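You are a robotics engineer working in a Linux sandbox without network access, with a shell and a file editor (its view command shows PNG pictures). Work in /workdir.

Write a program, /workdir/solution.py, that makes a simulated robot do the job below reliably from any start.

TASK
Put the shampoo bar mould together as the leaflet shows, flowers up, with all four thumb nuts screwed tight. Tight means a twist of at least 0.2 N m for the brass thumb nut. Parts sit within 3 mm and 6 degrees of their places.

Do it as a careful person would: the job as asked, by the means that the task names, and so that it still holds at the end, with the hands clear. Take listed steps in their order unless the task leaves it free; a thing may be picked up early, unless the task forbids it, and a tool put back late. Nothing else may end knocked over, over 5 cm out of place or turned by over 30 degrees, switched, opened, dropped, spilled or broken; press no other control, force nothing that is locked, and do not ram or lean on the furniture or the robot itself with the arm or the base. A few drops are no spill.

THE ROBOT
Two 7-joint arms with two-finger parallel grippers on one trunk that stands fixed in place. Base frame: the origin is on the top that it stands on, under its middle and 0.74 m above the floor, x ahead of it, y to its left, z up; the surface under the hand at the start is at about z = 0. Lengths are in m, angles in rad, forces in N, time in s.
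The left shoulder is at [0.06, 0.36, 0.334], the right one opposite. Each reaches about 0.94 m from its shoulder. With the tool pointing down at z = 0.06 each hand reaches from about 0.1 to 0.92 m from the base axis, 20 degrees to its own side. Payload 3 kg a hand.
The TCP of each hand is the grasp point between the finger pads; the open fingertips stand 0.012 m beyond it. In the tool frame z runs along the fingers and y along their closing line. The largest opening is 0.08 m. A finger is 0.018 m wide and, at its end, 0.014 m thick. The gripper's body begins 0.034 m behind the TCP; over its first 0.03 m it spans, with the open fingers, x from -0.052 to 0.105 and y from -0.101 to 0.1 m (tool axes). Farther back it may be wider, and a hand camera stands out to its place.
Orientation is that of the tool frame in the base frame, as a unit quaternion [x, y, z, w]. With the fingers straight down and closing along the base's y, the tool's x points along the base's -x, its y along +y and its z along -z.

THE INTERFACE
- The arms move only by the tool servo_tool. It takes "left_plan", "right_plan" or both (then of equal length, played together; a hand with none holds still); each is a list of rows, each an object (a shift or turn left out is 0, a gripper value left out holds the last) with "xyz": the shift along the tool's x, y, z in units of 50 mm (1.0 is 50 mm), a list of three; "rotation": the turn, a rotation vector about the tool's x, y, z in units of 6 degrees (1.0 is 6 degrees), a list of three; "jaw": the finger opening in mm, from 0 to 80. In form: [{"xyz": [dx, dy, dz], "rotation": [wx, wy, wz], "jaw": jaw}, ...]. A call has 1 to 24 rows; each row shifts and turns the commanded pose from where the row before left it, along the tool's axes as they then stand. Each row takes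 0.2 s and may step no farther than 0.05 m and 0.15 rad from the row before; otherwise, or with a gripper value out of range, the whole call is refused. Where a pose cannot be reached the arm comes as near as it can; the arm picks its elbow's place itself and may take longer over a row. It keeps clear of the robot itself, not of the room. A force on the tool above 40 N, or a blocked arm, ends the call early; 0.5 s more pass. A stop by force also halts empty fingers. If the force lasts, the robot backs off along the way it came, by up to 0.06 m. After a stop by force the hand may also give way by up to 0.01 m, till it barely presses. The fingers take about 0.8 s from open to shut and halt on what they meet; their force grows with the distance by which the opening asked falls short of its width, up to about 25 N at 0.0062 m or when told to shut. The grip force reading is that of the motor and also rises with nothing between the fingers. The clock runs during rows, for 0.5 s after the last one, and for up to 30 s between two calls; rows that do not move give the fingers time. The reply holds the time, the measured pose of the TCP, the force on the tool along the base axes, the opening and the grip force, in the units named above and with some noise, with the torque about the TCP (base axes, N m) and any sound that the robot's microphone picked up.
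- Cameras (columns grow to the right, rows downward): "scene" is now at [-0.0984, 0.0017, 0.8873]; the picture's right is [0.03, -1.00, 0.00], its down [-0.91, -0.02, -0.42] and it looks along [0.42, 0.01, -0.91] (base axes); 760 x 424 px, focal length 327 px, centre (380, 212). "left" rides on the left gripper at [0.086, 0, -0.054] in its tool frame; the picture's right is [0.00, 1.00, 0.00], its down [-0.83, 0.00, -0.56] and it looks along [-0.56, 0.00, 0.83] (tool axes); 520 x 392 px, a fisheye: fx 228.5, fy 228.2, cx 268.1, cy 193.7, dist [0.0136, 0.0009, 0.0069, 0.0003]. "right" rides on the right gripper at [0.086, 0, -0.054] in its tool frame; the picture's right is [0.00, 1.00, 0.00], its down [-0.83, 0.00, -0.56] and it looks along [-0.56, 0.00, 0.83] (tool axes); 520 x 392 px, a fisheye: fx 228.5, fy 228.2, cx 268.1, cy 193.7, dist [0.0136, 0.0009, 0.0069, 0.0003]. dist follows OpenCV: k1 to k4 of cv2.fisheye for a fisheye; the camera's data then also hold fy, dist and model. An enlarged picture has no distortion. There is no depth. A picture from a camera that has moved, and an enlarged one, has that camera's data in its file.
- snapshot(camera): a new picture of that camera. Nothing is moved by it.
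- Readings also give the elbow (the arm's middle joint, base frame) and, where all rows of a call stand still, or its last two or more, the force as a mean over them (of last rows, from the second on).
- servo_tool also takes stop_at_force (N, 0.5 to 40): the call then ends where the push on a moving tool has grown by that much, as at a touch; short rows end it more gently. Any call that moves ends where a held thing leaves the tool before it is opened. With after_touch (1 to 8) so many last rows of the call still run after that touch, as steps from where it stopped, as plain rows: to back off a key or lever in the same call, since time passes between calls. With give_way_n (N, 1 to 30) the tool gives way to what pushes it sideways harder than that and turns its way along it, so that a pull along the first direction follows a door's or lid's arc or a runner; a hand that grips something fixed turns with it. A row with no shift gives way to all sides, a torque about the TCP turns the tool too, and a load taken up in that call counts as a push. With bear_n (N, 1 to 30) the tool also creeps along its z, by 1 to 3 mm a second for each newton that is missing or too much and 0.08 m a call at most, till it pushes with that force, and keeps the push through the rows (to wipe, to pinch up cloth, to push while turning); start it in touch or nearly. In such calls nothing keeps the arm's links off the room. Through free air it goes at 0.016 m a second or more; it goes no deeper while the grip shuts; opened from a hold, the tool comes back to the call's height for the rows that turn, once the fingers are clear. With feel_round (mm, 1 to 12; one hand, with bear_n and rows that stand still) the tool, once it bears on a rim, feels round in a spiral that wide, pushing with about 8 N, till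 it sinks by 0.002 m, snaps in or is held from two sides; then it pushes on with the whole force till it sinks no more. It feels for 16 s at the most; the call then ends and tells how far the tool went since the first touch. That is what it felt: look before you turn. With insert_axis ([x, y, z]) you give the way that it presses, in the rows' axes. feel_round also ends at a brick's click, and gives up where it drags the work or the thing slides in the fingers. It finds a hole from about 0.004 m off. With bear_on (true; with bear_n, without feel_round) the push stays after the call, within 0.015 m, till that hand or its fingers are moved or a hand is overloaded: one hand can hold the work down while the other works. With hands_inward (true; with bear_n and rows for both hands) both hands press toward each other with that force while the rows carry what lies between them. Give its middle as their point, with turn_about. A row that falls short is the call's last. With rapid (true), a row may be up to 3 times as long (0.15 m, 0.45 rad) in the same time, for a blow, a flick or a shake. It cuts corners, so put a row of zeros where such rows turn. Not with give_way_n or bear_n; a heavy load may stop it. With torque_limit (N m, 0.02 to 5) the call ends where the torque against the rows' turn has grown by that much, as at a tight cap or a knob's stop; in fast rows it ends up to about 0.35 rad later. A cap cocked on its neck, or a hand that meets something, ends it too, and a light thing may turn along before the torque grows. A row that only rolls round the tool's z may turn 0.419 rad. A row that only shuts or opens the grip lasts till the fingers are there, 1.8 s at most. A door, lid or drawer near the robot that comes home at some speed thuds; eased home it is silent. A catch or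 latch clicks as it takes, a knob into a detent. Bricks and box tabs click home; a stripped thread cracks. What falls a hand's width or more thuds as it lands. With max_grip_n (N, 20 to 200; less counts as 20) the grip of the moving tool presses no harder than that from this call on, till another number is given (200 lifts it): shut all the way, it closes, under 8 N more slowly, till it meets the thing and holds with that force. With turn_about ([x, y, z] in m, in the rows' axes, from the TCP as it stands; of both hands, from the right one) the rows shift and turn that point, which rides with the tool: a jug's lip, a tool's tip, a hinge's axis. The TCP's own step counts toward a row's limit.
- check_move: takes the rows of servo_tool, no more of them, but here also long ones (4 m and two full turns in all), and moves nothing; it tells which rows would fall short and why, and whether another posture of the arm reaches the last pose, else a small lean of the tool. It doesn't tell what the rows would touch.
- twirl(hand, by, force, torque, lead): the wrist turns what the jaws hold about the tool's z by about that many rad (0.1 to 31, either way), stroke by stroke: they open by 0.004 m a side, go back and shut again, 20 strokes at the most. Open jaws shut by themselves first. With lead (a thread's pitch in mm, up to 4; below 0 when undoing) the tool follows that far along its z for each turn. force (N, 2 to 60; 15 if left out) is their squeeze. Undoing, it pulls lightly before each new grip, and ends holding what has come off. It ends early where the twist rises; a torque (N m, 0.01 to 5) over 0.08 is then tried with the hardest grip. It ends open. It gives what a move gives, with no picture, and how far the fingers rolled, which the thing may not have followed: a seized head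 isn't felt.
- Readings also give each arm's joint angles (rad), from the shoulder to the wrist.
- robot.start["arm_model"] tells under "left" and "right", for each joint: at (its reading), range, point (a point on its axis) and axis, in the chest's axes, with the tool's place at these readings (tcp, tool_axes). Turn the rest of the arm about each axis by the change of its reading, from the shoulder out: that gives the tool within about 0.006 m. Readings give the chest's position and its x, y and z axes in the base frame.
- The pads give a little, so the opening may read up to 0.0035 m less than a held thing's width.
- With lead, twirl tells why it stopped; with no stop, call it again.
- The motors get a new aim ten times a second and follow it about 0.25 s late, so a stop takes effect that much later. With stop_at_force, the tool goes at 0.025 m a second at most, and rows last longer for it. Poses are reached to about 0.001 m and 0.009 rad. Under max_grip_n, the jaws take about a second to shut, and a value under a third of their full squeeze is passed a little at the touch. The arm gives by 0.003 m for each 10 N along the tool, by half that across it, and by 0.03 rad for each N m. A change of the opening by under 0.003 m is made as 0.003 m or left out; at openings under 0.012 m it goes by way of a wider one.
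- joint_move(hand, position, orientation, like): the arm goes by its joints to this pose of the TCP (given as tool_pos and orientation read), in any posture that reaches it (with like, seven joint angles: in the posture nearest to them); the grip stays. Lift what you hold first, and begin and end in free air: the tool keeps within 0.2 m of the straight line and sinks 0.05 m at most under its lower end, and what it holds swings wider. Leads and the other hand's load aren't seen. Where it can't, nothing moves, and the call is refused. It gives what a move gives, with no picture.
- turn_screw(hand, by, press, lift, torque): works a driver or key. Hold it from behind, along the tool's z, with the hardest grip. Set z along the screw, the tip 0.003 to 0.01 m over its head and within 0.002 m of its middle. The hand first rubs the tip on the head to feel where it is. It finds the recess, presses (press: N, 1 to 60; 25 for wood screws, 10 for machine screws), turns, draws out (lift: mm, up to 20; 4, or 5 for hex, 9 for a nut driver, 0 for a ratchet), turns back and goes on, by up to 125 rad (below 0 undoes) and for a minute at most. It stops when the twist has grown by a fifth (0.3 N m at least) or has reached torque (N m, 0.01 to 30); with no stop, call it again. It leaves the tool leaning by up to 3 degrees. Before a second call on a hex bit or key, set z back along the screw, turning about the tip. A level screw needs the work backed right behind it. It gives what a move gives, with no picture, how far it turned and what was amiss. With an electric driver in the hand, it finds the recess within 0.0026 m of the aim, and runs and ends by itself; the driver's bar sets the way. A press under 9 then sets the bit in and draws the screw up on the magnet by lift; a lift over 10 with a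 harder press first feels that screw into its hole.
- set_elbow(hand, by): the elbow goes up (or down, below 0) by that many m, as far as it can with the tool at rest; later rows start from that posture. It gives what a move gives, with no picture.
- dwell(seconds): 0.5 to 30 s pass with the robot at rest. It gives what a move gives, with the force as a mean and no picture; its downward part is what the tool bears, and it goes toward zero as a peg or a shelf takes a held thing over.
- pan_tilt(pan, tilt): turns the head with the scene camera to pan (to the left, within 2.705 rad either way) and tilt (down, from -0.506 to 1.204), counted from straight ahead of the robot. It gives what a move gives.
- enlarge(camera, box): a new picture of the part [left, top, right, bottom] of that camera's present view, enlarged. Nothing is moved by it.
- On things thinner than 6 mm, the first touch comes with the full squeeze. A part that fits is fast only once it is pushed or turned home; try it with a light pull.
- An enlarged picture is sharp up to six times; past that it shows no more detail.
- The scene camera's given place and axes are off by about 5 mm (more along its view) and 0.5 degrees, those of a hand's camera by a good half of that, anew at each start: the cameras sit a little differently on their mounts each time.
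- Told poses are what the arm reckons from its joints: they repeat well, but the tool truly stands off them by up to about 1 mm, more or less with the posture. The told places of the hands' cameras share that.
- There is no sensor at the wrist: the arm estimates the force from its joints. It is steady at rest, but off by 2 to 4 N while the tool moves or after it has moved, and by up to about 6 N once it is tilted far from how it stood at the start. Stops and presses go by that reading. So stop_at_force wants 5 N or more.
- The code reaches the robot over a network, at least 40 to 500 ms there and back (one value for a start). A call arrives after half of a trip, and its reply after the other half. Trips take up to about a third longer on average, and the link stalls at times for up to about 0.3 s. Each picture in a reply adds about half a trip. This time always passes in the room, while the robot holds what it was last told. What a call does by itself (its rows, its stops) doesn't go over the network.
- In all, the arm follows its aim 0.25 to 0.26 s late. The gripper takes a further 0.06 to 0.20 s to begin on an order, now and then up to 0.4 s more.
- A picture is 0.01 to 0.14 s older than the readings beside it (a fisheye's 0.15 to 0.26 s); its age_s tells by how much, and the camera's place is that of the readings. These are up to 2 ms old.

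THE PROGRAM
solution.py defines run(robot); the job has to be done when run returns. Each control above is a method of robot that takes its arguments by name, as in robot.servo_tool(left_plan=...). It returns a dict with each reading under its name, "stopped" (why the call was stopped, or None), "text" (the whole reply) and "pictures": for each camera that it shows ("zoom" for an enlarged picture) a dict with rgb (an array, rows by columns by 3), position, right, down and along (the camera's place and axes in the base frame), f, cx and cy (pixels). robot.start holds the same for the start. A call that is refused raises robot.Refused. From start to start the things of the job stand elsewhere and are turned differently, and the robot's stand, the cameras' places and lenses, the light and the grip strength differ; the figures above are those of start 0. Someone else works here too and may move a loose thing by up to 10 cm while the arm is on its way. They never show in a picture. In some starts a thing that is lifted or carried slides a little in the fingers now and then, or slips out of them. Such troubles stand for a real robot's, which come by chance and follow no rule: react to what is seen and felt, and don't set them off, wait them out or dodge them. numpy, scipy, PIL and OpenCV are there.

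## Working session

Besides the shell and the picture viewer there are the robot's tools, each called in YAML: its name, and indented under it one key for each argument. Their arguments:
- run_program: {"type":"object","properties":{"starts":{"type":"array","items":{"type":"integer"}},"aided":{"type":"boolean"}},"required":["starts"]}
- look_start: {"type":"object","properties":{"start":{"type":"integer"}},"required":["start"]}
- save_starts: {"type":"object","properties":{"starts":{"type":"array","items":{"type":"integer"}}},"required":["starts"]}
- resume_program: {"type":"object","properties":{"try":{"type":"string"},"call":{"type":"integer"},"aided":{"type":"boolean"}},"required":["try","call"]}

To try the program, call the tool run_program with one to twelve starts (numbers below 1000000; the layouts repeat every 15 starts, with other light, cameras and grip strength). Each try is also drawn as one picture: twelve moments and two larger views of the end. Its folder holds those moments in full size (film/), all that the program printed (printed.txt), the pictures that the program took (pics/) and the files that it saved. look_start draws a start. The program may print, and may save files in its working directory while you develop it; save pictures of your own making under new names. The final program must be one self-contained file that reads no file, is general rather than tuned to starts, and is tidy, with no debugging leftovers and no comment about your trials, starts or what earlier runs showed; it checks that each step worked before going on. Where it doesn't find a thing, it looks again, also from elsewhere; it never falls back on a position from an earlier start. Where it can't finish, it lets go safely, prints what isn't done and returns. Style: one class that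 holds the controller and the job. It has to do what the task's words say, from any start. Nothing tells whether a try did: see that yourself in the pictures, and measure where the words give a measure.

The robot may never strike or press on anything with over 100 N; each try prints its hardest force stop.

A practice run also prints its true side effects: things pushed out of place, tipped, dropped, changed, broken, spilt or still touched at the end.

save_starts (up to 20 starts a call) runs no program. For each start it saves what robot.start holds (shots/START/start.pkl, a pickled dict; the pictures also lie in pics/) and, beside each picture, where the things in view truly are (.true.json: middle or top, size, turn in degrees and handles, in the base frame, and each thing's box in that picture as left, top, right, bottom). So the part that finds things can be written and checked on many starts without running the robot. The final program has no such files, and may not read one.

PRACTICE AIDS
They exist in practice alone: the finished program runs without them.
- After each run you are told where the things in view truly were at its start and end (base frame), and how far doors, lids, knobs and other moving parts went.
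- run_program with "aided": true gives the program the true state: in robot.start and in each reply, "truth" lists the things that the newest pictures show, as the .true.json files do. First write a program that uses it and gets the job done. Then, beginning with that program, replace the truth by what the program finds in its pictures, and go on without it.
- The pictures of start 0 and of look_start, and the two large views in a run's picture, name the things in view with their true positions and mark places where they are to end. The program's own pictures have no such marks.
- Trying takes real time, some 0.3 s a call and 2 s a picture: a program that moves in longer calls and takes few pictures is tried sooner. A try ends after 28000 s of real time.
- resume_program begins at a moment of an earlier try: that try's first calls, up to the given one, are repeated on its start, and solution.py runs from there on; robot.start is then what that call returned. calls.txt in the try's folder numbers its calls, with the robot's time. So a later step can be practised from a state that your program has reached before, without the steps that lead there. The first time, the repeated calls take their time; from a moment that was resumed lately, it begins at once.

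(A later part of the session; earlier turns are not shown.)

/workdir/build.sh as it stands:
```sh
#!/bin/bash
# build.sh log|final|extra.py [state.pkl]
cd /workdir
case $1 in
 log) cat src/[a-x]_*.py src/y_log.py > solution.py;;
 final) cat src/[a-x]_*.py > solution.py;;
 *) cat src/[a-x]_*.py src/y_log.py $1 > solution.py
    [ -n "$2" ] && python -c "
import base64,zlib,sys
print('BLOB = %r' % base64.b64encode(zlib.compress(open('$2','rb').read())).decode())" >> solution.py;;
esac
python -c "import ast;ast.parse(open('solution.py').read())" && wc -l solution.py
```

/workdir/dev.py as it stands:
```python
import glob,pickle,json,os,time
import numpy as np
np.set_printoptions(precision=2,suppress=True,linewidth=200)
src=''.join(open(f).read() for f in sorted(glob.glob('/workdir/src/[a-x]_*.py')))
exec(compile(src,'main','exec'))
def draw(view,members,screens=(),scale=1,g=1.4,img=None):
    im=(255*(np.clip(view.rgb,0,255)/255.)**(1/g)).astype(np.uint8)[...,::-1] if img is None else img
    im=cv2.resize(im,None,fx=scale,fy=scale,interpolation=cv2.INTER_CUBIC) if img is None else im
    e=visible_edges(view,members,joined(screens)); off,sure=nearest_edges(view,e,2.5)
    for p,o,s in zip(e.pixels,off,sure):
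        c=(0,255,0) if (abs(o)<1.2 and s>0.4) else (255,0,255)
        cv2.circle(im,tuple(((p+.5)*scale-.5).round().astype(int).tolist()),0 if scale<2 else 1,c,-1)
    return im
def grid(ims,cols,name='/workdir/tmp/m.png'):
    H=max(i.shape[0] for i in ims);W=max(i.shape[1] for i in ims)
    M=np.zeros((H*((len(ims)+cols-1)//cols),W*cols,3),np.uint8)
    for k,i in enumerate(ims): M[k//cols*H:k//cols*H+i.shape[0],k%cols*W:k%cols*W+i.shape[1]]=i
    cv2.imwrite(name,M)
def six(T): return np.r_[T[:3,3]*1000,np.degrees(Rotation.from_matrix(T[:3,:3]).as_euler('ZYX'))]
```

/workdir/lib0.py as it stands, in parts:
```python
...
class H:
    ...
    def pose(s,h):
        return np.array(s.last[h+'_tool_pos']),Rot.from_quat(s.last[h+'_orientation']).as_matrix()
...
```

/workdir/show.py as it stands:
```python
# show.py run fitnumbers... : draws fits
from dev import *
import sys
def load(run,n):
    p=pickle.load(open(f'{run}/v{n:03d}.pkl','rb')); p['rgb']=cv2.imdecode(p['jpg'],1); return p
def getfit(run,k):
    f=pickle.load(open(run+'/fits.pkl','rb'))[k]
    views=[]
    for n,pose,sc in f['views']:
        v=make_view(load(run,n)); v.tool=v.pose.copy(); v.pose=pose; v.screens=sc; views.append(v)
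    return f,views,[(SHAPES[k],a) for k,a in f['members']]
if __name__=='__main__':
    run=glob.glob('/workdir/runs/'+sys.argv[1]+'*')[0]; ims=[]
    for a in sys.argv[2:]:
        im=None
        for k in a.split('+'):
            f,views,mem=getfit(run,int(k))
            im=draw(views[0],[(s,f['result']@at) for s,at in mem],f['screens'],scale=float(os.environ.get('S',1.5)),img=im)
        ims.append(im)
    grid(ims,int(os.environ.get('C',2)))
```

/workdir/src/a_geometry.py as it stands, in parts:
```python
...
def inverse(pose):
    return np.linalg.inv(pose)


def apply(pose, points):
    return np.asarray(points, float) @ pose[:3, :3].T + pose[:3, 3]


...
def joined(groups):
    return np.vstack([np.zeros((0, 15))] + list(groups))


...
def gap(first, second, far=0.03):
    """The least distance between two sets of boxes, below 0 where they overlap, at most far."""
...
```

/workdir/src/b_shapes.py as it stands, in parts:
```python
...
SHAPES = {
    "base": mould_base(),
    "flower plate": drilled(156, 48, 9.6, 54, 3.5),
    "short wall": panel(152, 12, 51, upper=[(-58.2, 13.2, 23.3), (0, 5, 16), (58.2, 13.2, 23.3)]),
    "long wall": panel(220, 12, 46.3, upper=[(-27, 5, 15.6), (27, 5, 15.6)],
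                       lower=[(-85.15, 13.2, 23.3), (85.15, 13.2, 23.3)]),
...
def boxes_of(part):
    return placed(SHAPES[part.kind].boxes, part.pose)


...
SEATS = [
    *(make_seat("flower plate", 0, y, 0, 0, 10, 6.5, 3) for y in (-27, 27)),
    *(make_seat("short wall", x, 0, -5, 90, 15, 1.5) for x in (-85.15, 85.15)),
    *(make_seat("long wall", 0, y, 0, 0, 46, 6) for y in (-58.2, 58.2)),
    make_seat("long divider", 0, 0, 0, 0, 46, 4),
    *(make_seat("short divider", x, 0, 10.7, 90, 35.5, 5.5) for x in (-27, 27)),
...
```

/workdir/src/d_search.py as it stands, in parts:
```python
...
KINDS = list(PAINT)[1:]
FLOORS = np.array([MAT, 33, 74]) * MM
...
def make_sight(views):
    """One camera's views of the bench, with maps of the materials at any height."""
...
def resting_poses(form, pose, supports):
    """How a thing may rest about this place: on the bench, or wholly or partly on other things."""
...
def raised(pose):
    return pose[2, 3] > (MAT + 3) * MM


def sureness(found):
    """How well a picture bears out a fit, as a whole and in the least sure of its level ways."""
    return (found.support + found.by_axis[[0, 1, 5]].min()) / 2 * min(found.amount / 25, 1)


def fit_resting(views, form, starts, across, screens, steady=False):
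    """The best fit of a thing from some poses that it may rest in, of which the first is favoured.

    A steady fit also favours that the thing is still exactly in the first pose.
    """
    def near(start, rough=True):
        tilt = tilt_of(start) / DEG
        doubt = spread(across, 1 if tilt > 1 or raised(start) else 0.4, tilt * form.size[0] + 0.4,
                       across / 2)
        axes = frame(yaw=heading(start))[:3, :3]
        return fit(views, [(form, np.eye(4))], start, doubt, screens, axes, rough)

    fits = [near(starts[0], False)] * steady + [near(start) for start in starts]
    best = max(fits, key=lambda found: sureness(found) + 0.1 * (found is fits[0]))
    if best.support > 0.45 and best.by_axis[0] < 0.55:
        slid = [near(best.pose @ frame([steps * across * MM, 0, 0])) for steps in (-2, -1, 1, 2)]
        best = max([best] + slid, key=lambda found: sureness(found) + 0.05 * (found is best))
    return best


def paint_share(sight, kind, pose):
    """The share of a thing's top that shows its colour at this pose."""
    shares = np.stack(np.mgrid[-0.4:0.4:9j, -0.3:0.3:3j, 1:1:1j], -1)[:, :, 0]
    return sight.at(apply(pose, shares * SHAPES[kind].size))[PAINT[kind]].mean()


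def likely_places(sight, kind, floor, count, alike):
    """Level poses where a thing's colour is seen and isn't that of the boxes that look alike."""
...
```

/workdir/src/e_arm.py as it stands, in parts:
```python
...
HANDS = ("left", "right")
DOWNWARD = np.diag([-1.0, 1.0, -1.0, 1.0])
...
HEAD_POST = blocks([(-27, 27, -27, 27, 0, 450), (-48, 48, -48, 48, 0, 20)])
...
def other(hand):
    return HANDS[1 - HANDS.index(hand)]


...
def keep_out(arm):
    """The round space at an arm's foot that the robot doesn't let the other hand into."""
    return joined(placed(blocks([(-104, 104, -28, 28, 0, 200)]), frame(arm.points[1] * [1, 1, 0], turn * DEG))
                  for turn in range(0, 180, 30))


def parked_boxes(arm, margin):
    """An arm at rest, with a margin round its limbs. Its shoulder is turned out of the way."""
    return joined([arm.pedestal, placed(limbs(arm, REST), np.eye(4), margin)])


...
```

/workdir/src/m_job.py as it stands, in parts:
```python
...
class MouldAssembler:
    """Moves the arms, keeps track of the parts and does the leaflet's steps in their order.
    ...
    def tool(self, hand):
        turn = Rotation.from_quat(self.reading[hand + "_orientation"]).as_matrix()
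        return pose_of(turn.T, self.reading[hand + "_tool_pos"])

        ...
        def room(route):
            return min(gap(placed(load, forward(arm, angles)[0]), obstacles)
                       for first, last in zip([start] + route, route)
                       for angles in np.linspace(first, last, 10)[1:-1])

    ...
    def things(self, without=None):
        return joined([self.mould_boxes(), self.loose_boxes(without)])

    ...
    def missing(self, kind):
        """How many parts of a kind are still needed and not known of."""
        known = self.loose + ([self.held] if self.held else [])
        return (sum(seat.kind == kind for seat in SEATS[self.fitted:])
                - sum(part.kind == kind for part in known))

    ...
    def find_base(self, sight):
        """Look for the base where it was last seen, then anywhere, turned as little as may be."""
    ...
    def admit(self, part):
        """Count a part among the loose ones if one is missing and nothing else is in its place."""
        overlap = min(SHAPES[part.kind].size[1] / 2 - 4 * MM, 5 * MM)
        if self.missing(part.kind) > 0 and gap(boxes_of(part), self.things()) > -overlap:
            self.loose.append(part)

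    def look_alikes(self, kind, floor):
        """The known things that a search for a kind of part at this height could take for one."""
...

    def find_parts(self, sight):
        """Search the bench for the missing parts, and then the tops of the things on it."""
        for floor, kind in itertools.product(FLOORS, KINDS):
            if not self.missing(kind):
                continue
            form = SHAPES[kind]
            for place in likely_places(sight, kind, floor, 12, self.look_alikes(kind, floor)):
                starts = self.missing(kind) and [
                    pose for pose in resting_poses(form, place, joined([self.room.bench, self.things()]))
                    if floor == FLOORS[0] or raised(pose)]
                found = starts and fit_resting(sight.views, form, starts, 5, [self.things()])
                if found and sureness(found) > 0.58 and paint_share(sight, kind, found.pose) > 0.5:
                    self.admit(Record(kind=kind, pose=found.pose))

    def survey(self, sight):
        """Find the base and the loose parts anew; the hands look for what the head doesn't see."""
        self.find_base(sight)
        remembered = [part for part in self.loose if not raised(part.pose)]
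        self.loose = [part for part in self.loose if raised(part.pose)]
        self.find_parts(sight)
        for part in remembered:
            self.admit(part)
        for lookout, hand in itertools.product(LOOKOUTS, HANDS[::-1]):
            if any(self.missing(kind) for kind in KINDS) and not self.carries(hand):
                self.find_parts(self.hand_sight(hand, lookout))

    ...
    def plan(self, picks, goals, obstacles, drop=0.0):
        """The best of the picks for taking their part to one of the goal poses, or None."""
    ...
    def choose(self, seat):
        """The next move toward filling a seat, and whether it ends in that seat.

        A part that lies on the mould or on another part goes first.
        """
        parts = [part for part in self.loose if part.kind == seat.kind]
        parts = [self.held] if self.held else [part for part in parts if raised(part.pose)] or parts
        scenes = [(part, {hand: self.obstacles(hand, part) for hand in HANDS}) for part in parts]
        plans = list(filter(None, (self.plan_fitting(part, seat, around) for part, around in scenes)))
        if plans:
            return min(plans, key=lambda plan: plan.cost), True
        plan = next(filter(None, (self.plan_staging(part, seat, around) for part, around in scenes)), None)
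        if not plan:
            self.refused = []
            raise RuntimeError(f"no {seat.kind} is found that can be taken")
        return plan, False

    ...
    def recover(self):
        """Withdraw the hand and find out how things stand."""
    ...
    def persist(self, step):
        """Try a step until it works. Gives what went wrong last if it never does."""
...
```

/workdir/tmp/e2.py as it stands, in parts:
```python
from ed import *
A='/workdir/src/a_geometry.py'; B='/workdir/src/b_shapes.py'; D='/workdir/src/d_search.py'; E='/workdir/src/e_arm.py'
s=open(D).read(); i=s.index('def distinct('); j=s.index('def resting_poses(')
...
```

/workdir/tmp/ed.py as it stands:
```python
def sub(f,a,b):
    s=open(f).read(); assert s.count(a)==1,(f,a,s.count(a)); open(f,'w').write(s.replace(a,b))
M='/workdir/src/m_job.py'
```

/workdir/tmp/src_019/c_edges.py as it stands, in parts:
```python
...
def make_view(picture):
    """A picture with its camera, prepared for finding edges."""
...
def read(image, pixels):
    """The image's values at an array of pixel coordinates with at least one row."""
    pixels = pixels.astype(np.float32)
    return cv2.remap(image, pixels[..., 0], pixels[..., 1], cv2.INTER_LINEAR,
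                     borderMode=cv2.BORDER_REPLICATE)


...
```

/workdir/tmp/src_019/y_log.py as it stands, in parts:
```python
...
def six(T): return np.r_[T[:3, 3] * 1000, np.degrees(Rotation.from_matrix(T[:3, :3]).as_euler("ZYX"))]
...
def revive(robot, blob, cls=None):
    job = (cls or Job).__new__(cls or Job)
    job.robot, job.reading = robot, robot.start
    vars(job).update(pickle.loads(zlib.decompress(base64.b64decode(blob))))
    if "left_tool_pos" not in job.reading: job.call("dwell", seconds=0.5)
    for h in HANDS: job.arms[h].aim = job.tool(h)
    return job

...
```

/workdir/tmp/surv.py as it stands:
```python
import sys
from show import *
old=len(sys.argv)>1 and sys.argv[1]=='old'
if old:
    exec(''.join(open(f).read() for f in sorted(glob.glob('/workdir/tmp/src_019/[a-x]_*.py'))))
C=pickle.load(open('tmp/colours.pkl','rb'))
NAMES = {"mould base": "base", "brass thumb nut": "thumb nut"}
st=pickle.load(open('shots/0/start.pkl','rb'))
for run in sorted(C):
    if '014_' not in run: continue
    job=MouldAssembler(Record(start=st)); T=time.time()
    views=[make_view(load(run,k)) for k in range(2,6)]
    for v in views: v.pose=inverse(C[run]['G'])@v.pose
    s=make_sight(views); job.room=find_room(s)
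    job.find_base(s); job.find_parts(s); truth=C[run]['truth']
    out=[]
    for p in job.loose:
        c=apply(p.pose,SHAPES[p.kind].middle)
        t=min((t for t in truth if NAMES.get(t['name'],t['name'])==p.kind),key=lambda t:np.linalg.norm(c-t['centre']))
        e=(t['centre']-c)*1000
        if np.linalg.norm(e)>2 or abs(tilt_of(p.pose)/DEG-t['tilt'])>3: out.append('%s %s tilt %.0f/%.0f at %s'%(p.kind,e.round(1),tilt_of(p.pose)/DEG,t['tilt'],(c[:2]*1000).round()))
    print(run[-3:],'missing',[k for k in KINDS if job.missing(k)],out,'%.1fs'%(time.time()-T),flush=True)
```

```bash
cd /workdir && export PYTHONPATH=$PYTHONPATH:.:tmp && cat > tmp/e4.py <<'EOF'
from ed import *
D='/workdir/src/d_search.py'
sub(D,'''    """The best fit of a thing from some poses that it may rest in, of which the first is favoured.

    A steady fit also favours that the thing is still exactly in the first pose.
    """''','''    """The best fit of a thing from some poses that it may rest in.

    A steady fit favours that the thing is still in the first of these poses.
    """''')
sub(D,'0.1 * (found is fits[0]))','0.1 * (steady and found is fits[0]))')
s=open(M).read(); i=s.index('    def find_parts('); j=s.index('    def survey(')
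open(M,'w').write(s[:i]+'''    def find_part(self, sight, kind, floor):
        """Look for one more part of a kind at about this height. Tells whether one was found."""
        form, supports = SHAPES[kind], joined([self.room.bench, self.things()])
        for place in likely_places(sight, kind, floor, 8, self.look_alikes(kind, floor)):
            starts = [pose for pose in resting_poses(form, place, supports)
                      if floor == FLOORS[0] or raised(pose)]
            found = starts and fit_resting(sight.views, form, starts, 5, [self.things()])
            if (found and sureness(found) > 0.58 and paint_share(sight, kind, found.pose) > 0.5
                    and self.admit(Record(kind=kind, pose=found.pose))):
                return True
        return False

    def find_parts(self, sight):
        """Search the bench for the missing parts, and then the tops of the things on it."""
        for floor, kind in itertools.product(FLOORS, KINDS):
            for _ in range(self.missing(kind)):
                if not self.find_part(sight, kind, floor):
                    break

'''+s[j:])
sub(M,'''        if self.missing(part.kind) > 0 and gap(boxes_of(part), self.things()) > -overlap:
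            self.loose.append(part)
''','''        wanted = self.missing(part.kind) > 0 and gap(boxes_of(part), self.things()) > -overlap
        if wanted:
            self.loose.append(part)
        return wanted
''')
EOF
python tmp/e4.py; python tmp/surv.py | cut -c1-330; ls runs/019_start135/*.pkl | grep state; ls runs/019_start149/*.pkl | grep state; grep -n "SURVEY\|MISHAP\|RECOV" runs/019_start135/log.txt runs/019_start149/log.txt | cut -c1-200
```

```text
106 missing ['thumb nut'] [] 11.8s
107 missing [] [] 9.8s
108 missing [] [] 9.8s
109 missing [] ['thumb nut [ 2.5  0.4 -0.7] tilt 25/38 at [ 196. -169.]'] 9.5s
111 missing ['clamp bar'] ['flower plate [ 1.7 -6.3  0.1] tilt 1/0 at [ 426. -142.]', 'flower plate [ 1.7 -4.9  0.2] tilt 1/0 at [426. -65.]', 'thumb nut [-2.  -8.1 -0. ] tilt 0/0 at [ 249. -315.]', 'thumb nut [-1.8 -3.2 -0.2] tilt 0/0 at [211. -61.]', 'thumb nut [-1.1 -4.1 -0.2] tilt 0/0 at [ 247. -116.]', 'thumb nut [-2.6 -4.2
112 missing [] ['thumb nut [-0.2  1.7  2. ] tilt 0/16 at [ 311. -301.]', 'clamp bar [-1.2 -1.1  1.8] tilt 0/0 at [459. 510.]'] 8.9s
113 missing ['thumb nut'] ['flower plate [-0.1  2.3 -0.1] tilt 0/0 at [ 428. -250.]', 'flower plate [-0.1  2.  -0. ] tilt 0/0 at [ 428. -172.]', 'thumb nut [-0.   2.5 -0.2] tilt 0/0 at [ 219. -242.]', 'thumb nut [ 0.   2.9 -0.2] tilt 0/0 at [ 249. -294.]', 'clamp bar [ 0.2  2.4 -0.2] tilt 1/0 at [ 308. -252.]', 'long divider [-6
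114 missing [] [] 8.7s
115 missing [] ['thumb nut [-0.8  1.9  2. ] tilt 0/16 at [ 259. -401.]'] 8.8s
116 missing [] [] 8.7s
117 missing [] ['thumb nut [-0.9 -0.1 -2. ] tilt 27/16 at [ 200. -254.]'] 8.2s
119 missing ['clamp bar'] ['thumb nut [-0.7  0.4 -1.8] tilt 25/15 at [ 199. -152.]'] 11.1s
runs/019_start135/state031.pkl
runs/019_start135/state051.pkl
runs/019_start135/state220.pkl
runs/019_start135/state221.pkl
runs/019_start149/state027.pkl
runs/019_start149/state209.pkl
runs/019_start149/state210.pkl
runs/019_start135/log.txt:67:SURVEY missing []
runs/019_start135/log.txt:134:MISHAP the arm was held up on its way [([0.3, 0.078, 0.033], 167.0, 0), ([0.428, -0.148, 0.013], 0.0, 0)]
runs/019_start135/log.txt:227:SURVEY missing ['flower plate']
runs/019_start135/log.txt:241:MISHAP no flower plate is found that can be taken [([0.301, 0.078, 0.033], 167.0, 0), ([0.395, 0.047, 0.038], -145.0, 14)]
runs/019_start135/log.txt:337:SURVEY missing ['flower plate']
runs/019_start135/log.txt:351:MISHAP no flower plate is found that can be taken [([0.301, 0.078, 0.033], 167.0, 0), ([0.395, 0.047, 0.038], -145.0, 14)]
runs/019_start135/log.txt:450:SURVEY missing ['flower plate']
runs/019_start135/log.txt:464:MISHAP no flower plate is found that can be taken [([0.301, 0.078, 0.033], 167.0, 0), ([0.395, 0.047, 0.038], -145.0, 14)]
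runs/019_start135/log.txt:562:SURVEY missing ['flower plate']
runs/019_start135/log.txt:576:MISHAP no flower plate is found that can be taken [([0.301, 0.078, 0.033], 167.0, 0), ([0.395, 0.047, 0.038], -145.0, 14)]
runs/019_start135/log.txt:675:SURVEY missing ['flower plate']
runs/019_start135/log.txt:689:MISHAP no flower plate is found that can be taken [([0.301, 0.078, 0.033], 167.0, 0), ([0.395, 0.047, 0.038], -145.0, 14)]
runs/019_start149/log.txt:52:SURVEY missing []
runs/019_start149/log.txt:84:MISHAP the arm was held up on its way [([0.428, -0.07, 0.013], 0.0, 0), ([0.428, -0.148, 0.013], 0.0, 0)]
runs/019_start149/log.txt:159:SURVEY missing ['flower plate']
runs/019_start149/log.txt:192:MISHAP the hand was held up on its way [([0.359, 0.064, 0.033], -136.0, 0), ([0.328, 0.106, 0.197], -162.0, 0)]
runs/019_start149/log.txt:271:SURVEY missing ['flower plate']
runs/019_start149/log.txt:285:MISHAP no flower plate is found that can be taken [([0.359, 0.064, 0.033], -136.0, 0), ([0.329, 0.106, 0.04], -163.0, 7)]
runs/019_start149/log.txt:361:SURVEY missing ['flower plate']
runs/019_start149/log.txt:375:MISHAP no flower plate is found that can be taken [([0.359, 0.064, 0.033], -136.0, 0), ([0.329, 0.106, 0.04], -163.0, 7)]
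runs/019_start149/log.txt:453:SURVEY missing ['flower plate']
runs/019_start149/log.txt:467:MISHAP no flower plate is found that can be taken [([0.359, 0.064, 0.033], -136.0, 0), ([0.329, 0.106, 0.04], -163.0, 7)]
runs/019_start149/log.txt:543:SURVEY missing ['flower plate']
runs/019_start149/log.txt:557:MISHAP no flower plate is found that can be taken [([0.359, 0.064, 0.033], -136.0, 0), ([0.329, 0.106, 0.04], -163.0, 7)]
```

```bash
cd /workdir && export PYTHONPATH=$PYTHONPATH:.:tmp && sed -i 's/likely_places(sight, kind, floor, 8,/likely_places(sight, kind, floor, 12,/' src/m_job.py && (python tmp/surv.py | cut -c1-130 > tmp/p1.txt &) ; grep -n "find_base" runs/019_start135/log.txt runs/019_start149/log.txt | cut -c1-150; cat > tmp/rs.py <<'EOF'
# rs.py run state firstview fitted : replay a survey with the parts of the current kind forgotten
import sys
from show import *
NAMES = {"mould base": "base", "brass thumb nut": "thumb nut"}
run=glob.glob('/workdir/runs/'+sys.argv[1]+'*')[0]
st=pickle.load(open('shots/0/start.pkl','rb'))
job=MouldAssembler(Record(start=st)); body=job.body
vars(job).update(pickle.load(open(f'{run}/state{sys.argv[2]}.pkl','rb'))); job.body=body
job.fitted=int(sys.argv[4]); job.loose=[]; job.held=None
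n=int(sys.argv[3]); pics=[load(run,k) for k in range(n,n+4)]
views=[make_view(p) for p in pics]
for v in views: v.pose=inverse(job.head_error)@v.pose
s=make_sight(views); T=time.time()
job.find_base(s); job.find_parts(s); truth=pics[-1]['truth']
print('missing',[k for k in KINDS if job.missing(k)],'%.1fs'%(time.time()-T))
for p in job.loose:
    if raised(p.pose) or p.kind==SEATS[job.fitted].kind: print(p.kind,six(p.pose),apply(p.pose,SHAPES[p.kind].middle)*1000)
print([(t['centre'],t['yaw'],t['tilt']) for t in truth or () if t['name']==SEATS[job.fitted].kind])
ims=[]
for v in views:
    im=None
    for p in job.loose:
        if raised(p.pose): im=draw(v,[(SHAPES[p.kind],p.pose)],scale=1,img=im)
    if im is not None: ims.append(im)
if ims: grid(ims,2)
T=time.time(); plan,fits=job.choose(SEATS[job.fitted]); print(plan.hand,fits,six(plan.part.pose),six(plan.grip.pose@DOWNWARD),plan.cost,six(plan.goal),time.time()-T)
EOF
python tmp/rs.py 019_start135 051 25 1; cp tmp/m.png tmp/m1.png; python tmp/rs.py 019_start149 027 17 0; cat tmp/p1.txt
```

```text
runs/019_start135/log.txt:5:    fit#2 v1,2,3,4 find_base base [305.6 103.1   8.2 -13.7  -0.5  -0.5] d [ 1.6 -0.9 -0.  -0.6 -0.4 -1.7] sup 0.72 sure 0.
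runs/019_start135/log.txt:6:    fit#3 v1,2,3,4 find_base base [183.5 132.7   8.2 -13.7  -0.    0. ] d [-4.5  2.7 -0.  -0.  -0.  -1.7] sup 0.16 sure 0.
runs/019_start135/log.txt:7:    fit#4 v1,2,3,4 find_base base [417.   77.    8.1 -12.9  -0.   -0.2] d [-7.  -3.  -0.1 -0.2  0.  -3.9] sup 0.15 sure 0.
runs/019_start135/log.txt:8:    fit#5 v1,2,3,4 find_base base [315.2 198.7   8.2  -0.2  -0.1  -0.1] d [-0.8 -1.3 -0.  -0.1 -0.1 -0.2] sup 0.43 sure 0.
runs/019_start135/log.txt:24:    fit#11 v11,12,13,14 find_base base [306.5 103.5   8.1 -13.1   0.    0. ] d [ 0.   0.  -0.1  0.   0.   0. ] sup 0.86 s
runs/019_start135/log.txt:137:    fit#72 v25,26,27,28 find_base base [306.7 103.7   7.9 -13.   -0.1  -0.1] d [ 0.1 -0.1 -0.3 -0.1 -0.  -0.1] sup 0.78 
runs/019_start135/log.txt:243:    fit#149 v41,42,43,44 find_base base [306.7 103.7   7.9 -13.   -0.1  -0.1] d [ 0.  -0.  -0.3 -0.1 -0.  -0. ] sup 0.79
runs/019_start135/log.txt:353:    fit#230 v57,58,59,60 find_base base [306.7 103.7   7.9 -13.   -0.1  -0.1] d [-0.  -0.  -0.3 -0.1 -0.   0. ] sup 0.78
runs/019_start135/log.txt:466:    fit#314 v73,74,75,76 find_base base [306.7 103.7   7.9 -13.1  -0.1  -0.1] d [-0.   0.  -0.3 -0.1 -0.  -0. ] sup 0.79
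runs/019_start135/log.txt:578:    fit#397 v89,90,91,92 find_base base [306.7 103.7   7.9 -13.   -0.1  -0.1] d [ 0.   0.  -0.3 -0.1 -0.   0. ] sup 0.78
runs/019_start149/log.txt:5:    fit#2 v1,2,3,4 find_base base [325.8 128.5   6.7  17.5   0.3  -0. ] d [ 1.8  0.5 -1.5 -0.1  0.3 -0.5] sup 0.93 sure 0.
runs/019_start149/log.txt:6:    fit#3 v1,2,3,4 find_base base [299.4 212.3   7.9  16.7   0.3  -0. ] d [-0.6 -9.7 -0.3 -0.1  0.3  4.7] sup 0.27 sure 0.
runs/019_start149/log.txt:7:    fit#4 v1,2,3,4 find_base base [216.6  94.4   7.6  17.3   0.2   0. ] d [ 4.6  4.4 -0.6 -0.   0.2 -0.7] sup 0.29 sure 0.
runs/019_start149/log.txt:8:    fit#5 v1,2,3,4 find_base base [434.6 163.1   7.6  17.7  -0.1  -0. ] d [-3.4  3.1 -0.6  0.  -0.1  2.7] sup 0.27 sure 0.
runs/019_start149/log.txt:24:    fit#11 v11,12,13,14 find_base base [320.6 132.2   8.2  17.5   0.   -0. ] d [ 0. -0. -0. -0. -0. -0.] sup 0.94 sure 0.
runs/019_start149/log.txt:87:    fit#43 v17,18,19,20 find_base base [320.6 132.2   8.2  17.5  -0.   -0. ] d [ 0.  0. -0.  0. -0. -0.] sup 0.84 sure 0.
runs/019_start149/log.txt:196:    fit#109 v36,37,38,39 find_base base [320.6 132.2   8.1  17.5  -0.   -0. ] d [-0.2 -0.  -0.1 -0.  -0.   0.3] sup 0.84
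runs/019_start149/log.txt:287:    fit#171 v52,53,54,55 find_base base [320.6 132.2   8.1  17.5  -0.   -0. ] d [-0.  -0.  -0.1 -0.  -0.   0. ] sup 0.84
runs/019_start149/log.txt:377:    fit#232 v68,69,70,71 find_base base [320.6 132.2   8.2  17.5  -0.   -0. ] d [-0.  0. -0. -0. -0.  0.] sup 0.83 sure 
runs/019_start149/log.txt:469:    fit#295 v84,85,86,87 find_base base [320.6 132.2   8.2  17.5  -0.   -0. ] d [ 0. -0. -0. -0. -0.  0.] sup 0.83 sure 
missing [] 13.4s
flower plate [394.75  46.72  32.51  35.05   9.21   9.16] [395.81  46.53  37.19]
[([0.301, 0.078, 0.033], 167.0, 0), ([0.395, 0.047, 0.038], -145.0, 14)]
left False [394.75  46.72  32.51  35.05   9.21   9.16] [ 42.    0.   14.5 180.    0.    0. ] 7.0984944279096105 [ 238.82 -170.74    8.36  -89.64   -0.04   -0.05] 2.410429000854492
missing [] 12.2s
flower plate [ 427.72 -148.49    8.33    0.06   -0.52   -0.01] [ 427.68 -148.49   13.13]
flower plate [358.5   64.09  28.54  43.53  -0.21  -0.42] [358.46  64.11  33.34]
[([0.359, 0.064, 0.033], -136.0, 0), ([0.428, -0.148, 0.013], 0.0, 0)]
right True [358.5   64.09  28.54  43.53  -0.21  -0.42] [  0.    0.   19.5 180.    0.    0. ] 3.6946913504080827 [328.68 106.41  27.67  17.47  -0.01  -0.  ] 1.0193164348602295
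```

```bash
cd /workdir && export PYTHONPATH=$PYTHONPATH:.:tmp && python tmp/rs.py 019_start149 027 36 0; cp tmp/m.png tmp/m2.png; python -c "
from dev import *
grid([cv2.imread('tmp/m1.png'),cv2.imread('tmp/m2.png')],1)"; cat tmp/p1.txt
```

```text
missing [] 17.8s
flower plate [358.64  64.07  28.27  43.47  -0.19  -0.34] [358.61  64.08  33.07]
flower plate [327.49 105.59  37.48  17.45  -3.14  -7.57] [327.05 106.11  42.23]
[([0.359, 0.064, 0.033], -136.0, 0), ([0.329, 0.106, 0.04], -163.0, 7)]
right True [358.64  64.07  28.27  43.47  -0.19  -0.34] [-42.    0.   19.5 180.    0.    0. ] 10.21456065816565 [328.69 106.42  27.65  17.46  -0.01  -0.01] 0.4466390609741211
```

View /workdir/tmp/m.png

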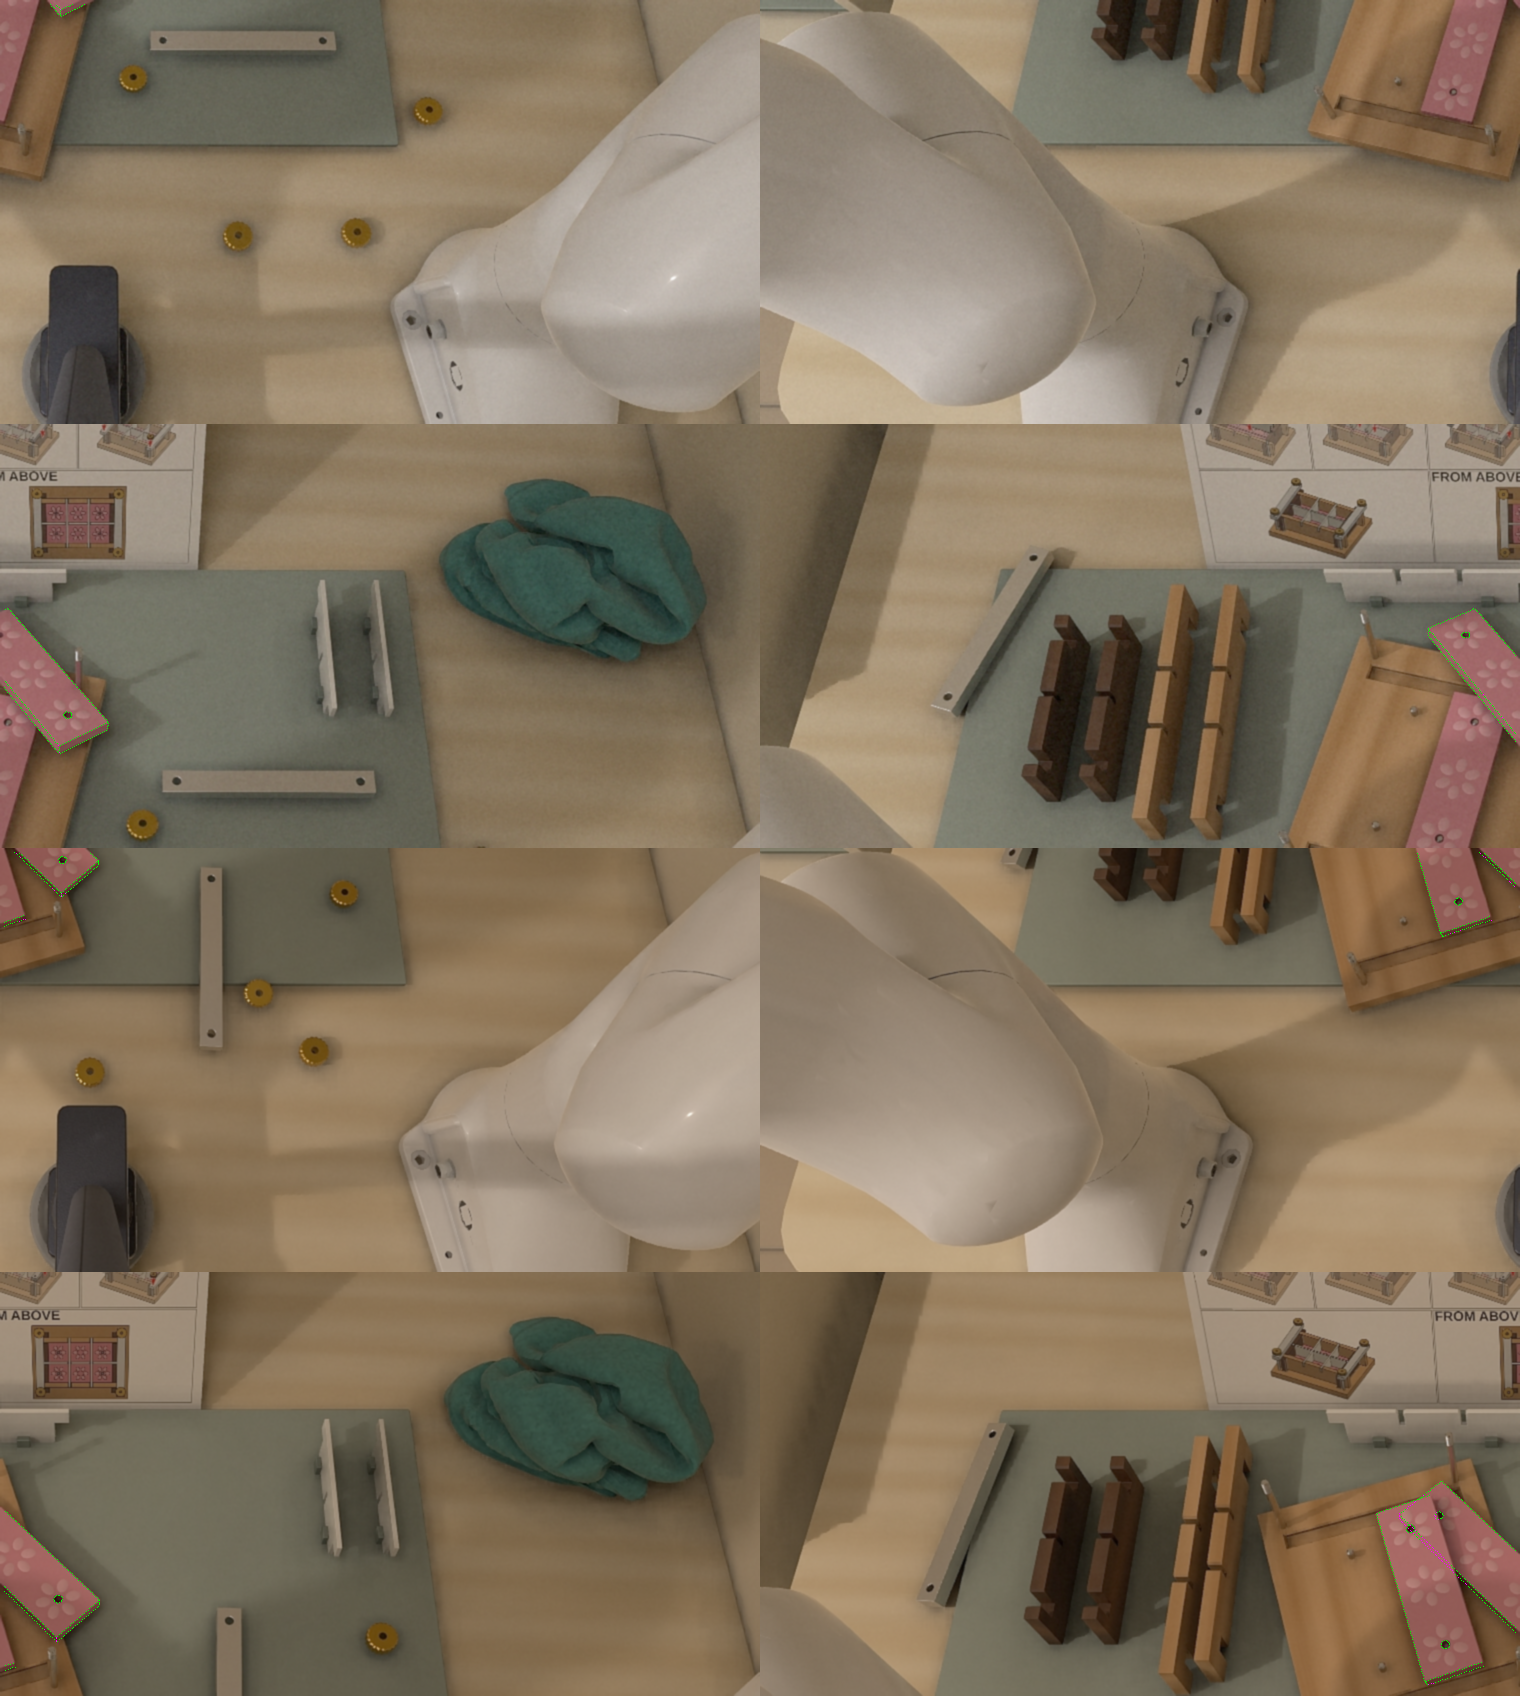

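```bash
cd /workdir && export PYTHONPATH=$PYTHONPATH:.:tmp && cat tmp/p1.txt && cat > tmp/e5.py <<'EOF'
from ed import *
sub(M,'''        A part that lies on the mould or on another part goes first.
        """
        parts = [part for part in self.loose if part.kind == seat.kind]
        parts = [self.held] if self.held else [part for part in parts if raised(part.pose)] or parts
''','''        Parts that lie on the mould or on other parts go first, from the top.
        """
        parts = sorted((part for part in self.loose if part.kind == seat.kind),
                       key=lambda part: -part.pose[2, 3])
        parts = [self.held] if self.held else parts[:1] if parts and raised(parts[0].pose) else parts
''')
EOF
python tmp/e5.py; cat > tmp/x5.py <<'EOF'

def main(robot):
    job = revive(robot, BLOB)
    job.body = MouldAssembler.__new__(MouldAssembler)
    job.body = {other(hand): joined([HEAD_POST, keep_out(arm), parked_boxes(arm, 0.022)]) for hand, arm in job.arms.items()}
    def work():
        plates = [p for p in job.loose if p.kind == "flower plate"]
        gone = max(plates, key=lambda p: p.pose[1, 3])
        job.loose = [p for p in job.loose if p is not gone]
        job.held = None
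        job.working = min(HANDS, key=lambda h: job.tool(h)[2, 3])
        job.recover()
        for seat in SEATS[job.fitted:3]:
            print(job.persist(functools.partial(job.fill, seat)))
    return job, work
EOF
./build.sh tmp/x5.py runs/019_start135/state051.pkl; sed -n 125,136p runs/019_start135/log.txt | cut -c1-200
```

```text
1868 solution.py
  57 106.2s servo l [ 428.3 -148.2   50.2    0.5    0.1   -0.2] w 52.8 F [ 0.1 -0.9  0.5] T [0.08, -0.12, 0.16]  
    fit#71 v24 measure_loose flower plate [ 428.4 -148.2    8.8    0.4   -0.    -0. ] d [ 0.2  0.2  0.6 -0.  -0.   0. ] sup 0.90 sure 0.82 n 221 truth-est [-0.4  0.2 -0.6] yaw -0.4 tilt 0
  59 108.7s servo l [ 428.4 -148.    25.8    0.5    0.1   -0.2] w 52.8 F [-0.1 -1.9 -0.1] T [0.22, -0.1, 0.1] {'stop_at_force': 8} 
  60 110.5s servo l [ 428.4 -147.9   25.9    0.5    0.1   -0.2] w 47.5 F [ 0.2 -2.1 -0.2] T [0.22, -0.14, 0.1]  
  61 112.2s servo l [ 428.3 -148.8   41.2    0.5    0.1   -0.2] w 47.5 F [ 0.1 -0.8 -0.4] T [0.17, -0.14, -0.04] {'stop_at_force': 15} 
  62 113.4s servo l [ 427.6 -148.    86.     0.5    0.1   -0.1] w 47.5 F [-0.1 -0.1 -1.9] T [0.13, -0.15, -0.11]  
  63 114.9s servo l [ 427.6 -147.9  209.8    0.5    0.1   -0.1] w 47.5 F [-0.3 -0.6 -2. ] T [0.13, -0.03, -0.09]  
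  64 119.1s joint l [ 366.    42.5  232.2 -129.4    0.3    0.3] w 4.6 F [ 0.2 -0.3 -0.7] T [0.05, -0.03, -0.02] {'unlike': [0.02, 0.26, 0.05, -0.32, 0.0, 0.05, 1.18]} STOP stopped (left hand): the hel
      | heard: thud / stopped (left hand): the held thing left the tool; the commanded pose is now the measured one
MISHAP the arm was held up on its way [([0.3, 0.078, 0.033], 167.0, 0), ([0.428, -0.148, 0.013], 0.0, 0)]
  65 120.3s servo l [ 366.    42.5  232.2 -129.4    0.3    0.3] w 11.0 F [ 0.2  0.  -0.7] T [0.03, -0.03, -0.02]  
  66 123.4s joint l [533.7 387.3 598.2  -2.5   4.4  -8.8] w 11.0 F [ 0.6 -1.3 -1.3] T [0.13, 0.06, 0.08]  
```

resume_program:
  try: "019_start135"
  call: 64
  aided: true

```text
start 135: the program ran to its end; ended at 243 s after 69 calls; force stops 0; side effects: none; picture: runs/021_start135/film.png
truly, at the start (base frame, m): mould base middle [0.307, 0.104, 0.053], turned 167.0 degrees; flower plate middle [0.428, -0.07, 0.013], turned 0.0 degrees; short wall middle [0.368, 0.372, 0.034], turned 0.0 degrees; long wall middle [0.368, 0.28, 0.031], turned 0.0 degrees; short divider middle [0.428, -0.205, 0.026], turned 0.0 degrees; clamp bar middle [0.458, 0.498, 0.014], turned -18.0 degrees; flower plate middle [0.428, -0.148, 0.013], turned 0.0 degrees; short wall middle [0.368, 0.418, 0.034], turned 0.0 degrees; long wall middle [0.368, 0.326, 0.031], turned 0.0 degrees; short divider middle [0.428, -0.252, 0.026], turned 0.0 degrees; clamp bar middle [0.308, -0.15, 0.014], turned -90.0 degrees; long divider middle [0.493, 0.11, 0.031], turned -90.0 degrees; brass thumb nut middle [0.269, -0.045, 0.015], turned -5.0 degrees; brass thumb nut middle [0.121, -0.136, 0.007], turned 20.0 degrees; brass thumb nut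 middle [0.24, -0.32, 0.007], turned 108.0 degrees; brass thumb nut middle [0.125, -0.241, 0.007], turned 83.0 degrees
truly, at the end (base frame, m): mould base middle [0.312, 0.098, 0.053], turned 166.0 degrees; flower plate middle [0.305, 0.071, 0.033], turned 166.0 degrees; short wall middle [0.229, 0.118, 0.049], turned -104.0 degrees; long wall middle [0.368, 0.28, 0.031], turned 0.0 degrees; short divider middle [0.428, -0.205, 0.026], turned 0.0 degrees; clamp bar middle [0.458, 0.498, 0.014], turned -18.0 degrees; flower plate middle [0.318, 0.124, 0.033], turned 167.0 degrees; short wall middle [0.368, 0.418, 0.034], turned 0.0 degrees; long wall middle [0.368, 0.326, 0.031], turned 0.0 degrees; short divider middle [0.428, -0.252, 0.026], turned 0.0 degrees; clamp bar middle [0.308, -0.15, 0.014], turned -90.0 degrees; long divider middle [0.493, 0.11, 0.031], turned -90.0 degrees; brass thumb nut middle [0.269, -0.045, 0.015], turned -5.0 degrees; brass thumb nut middle [0.121, -0.136, 0.007], turned 20.0 degrees; brass thumb nut middle [0.24, -0.32, 0.007], turned 108.0 degrees; brass thumb nut middle [0.125, -0.241, 0.007], turned 83.0 degrees
None
None
fitted 3 calls 69 views 20 time 242.7
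```

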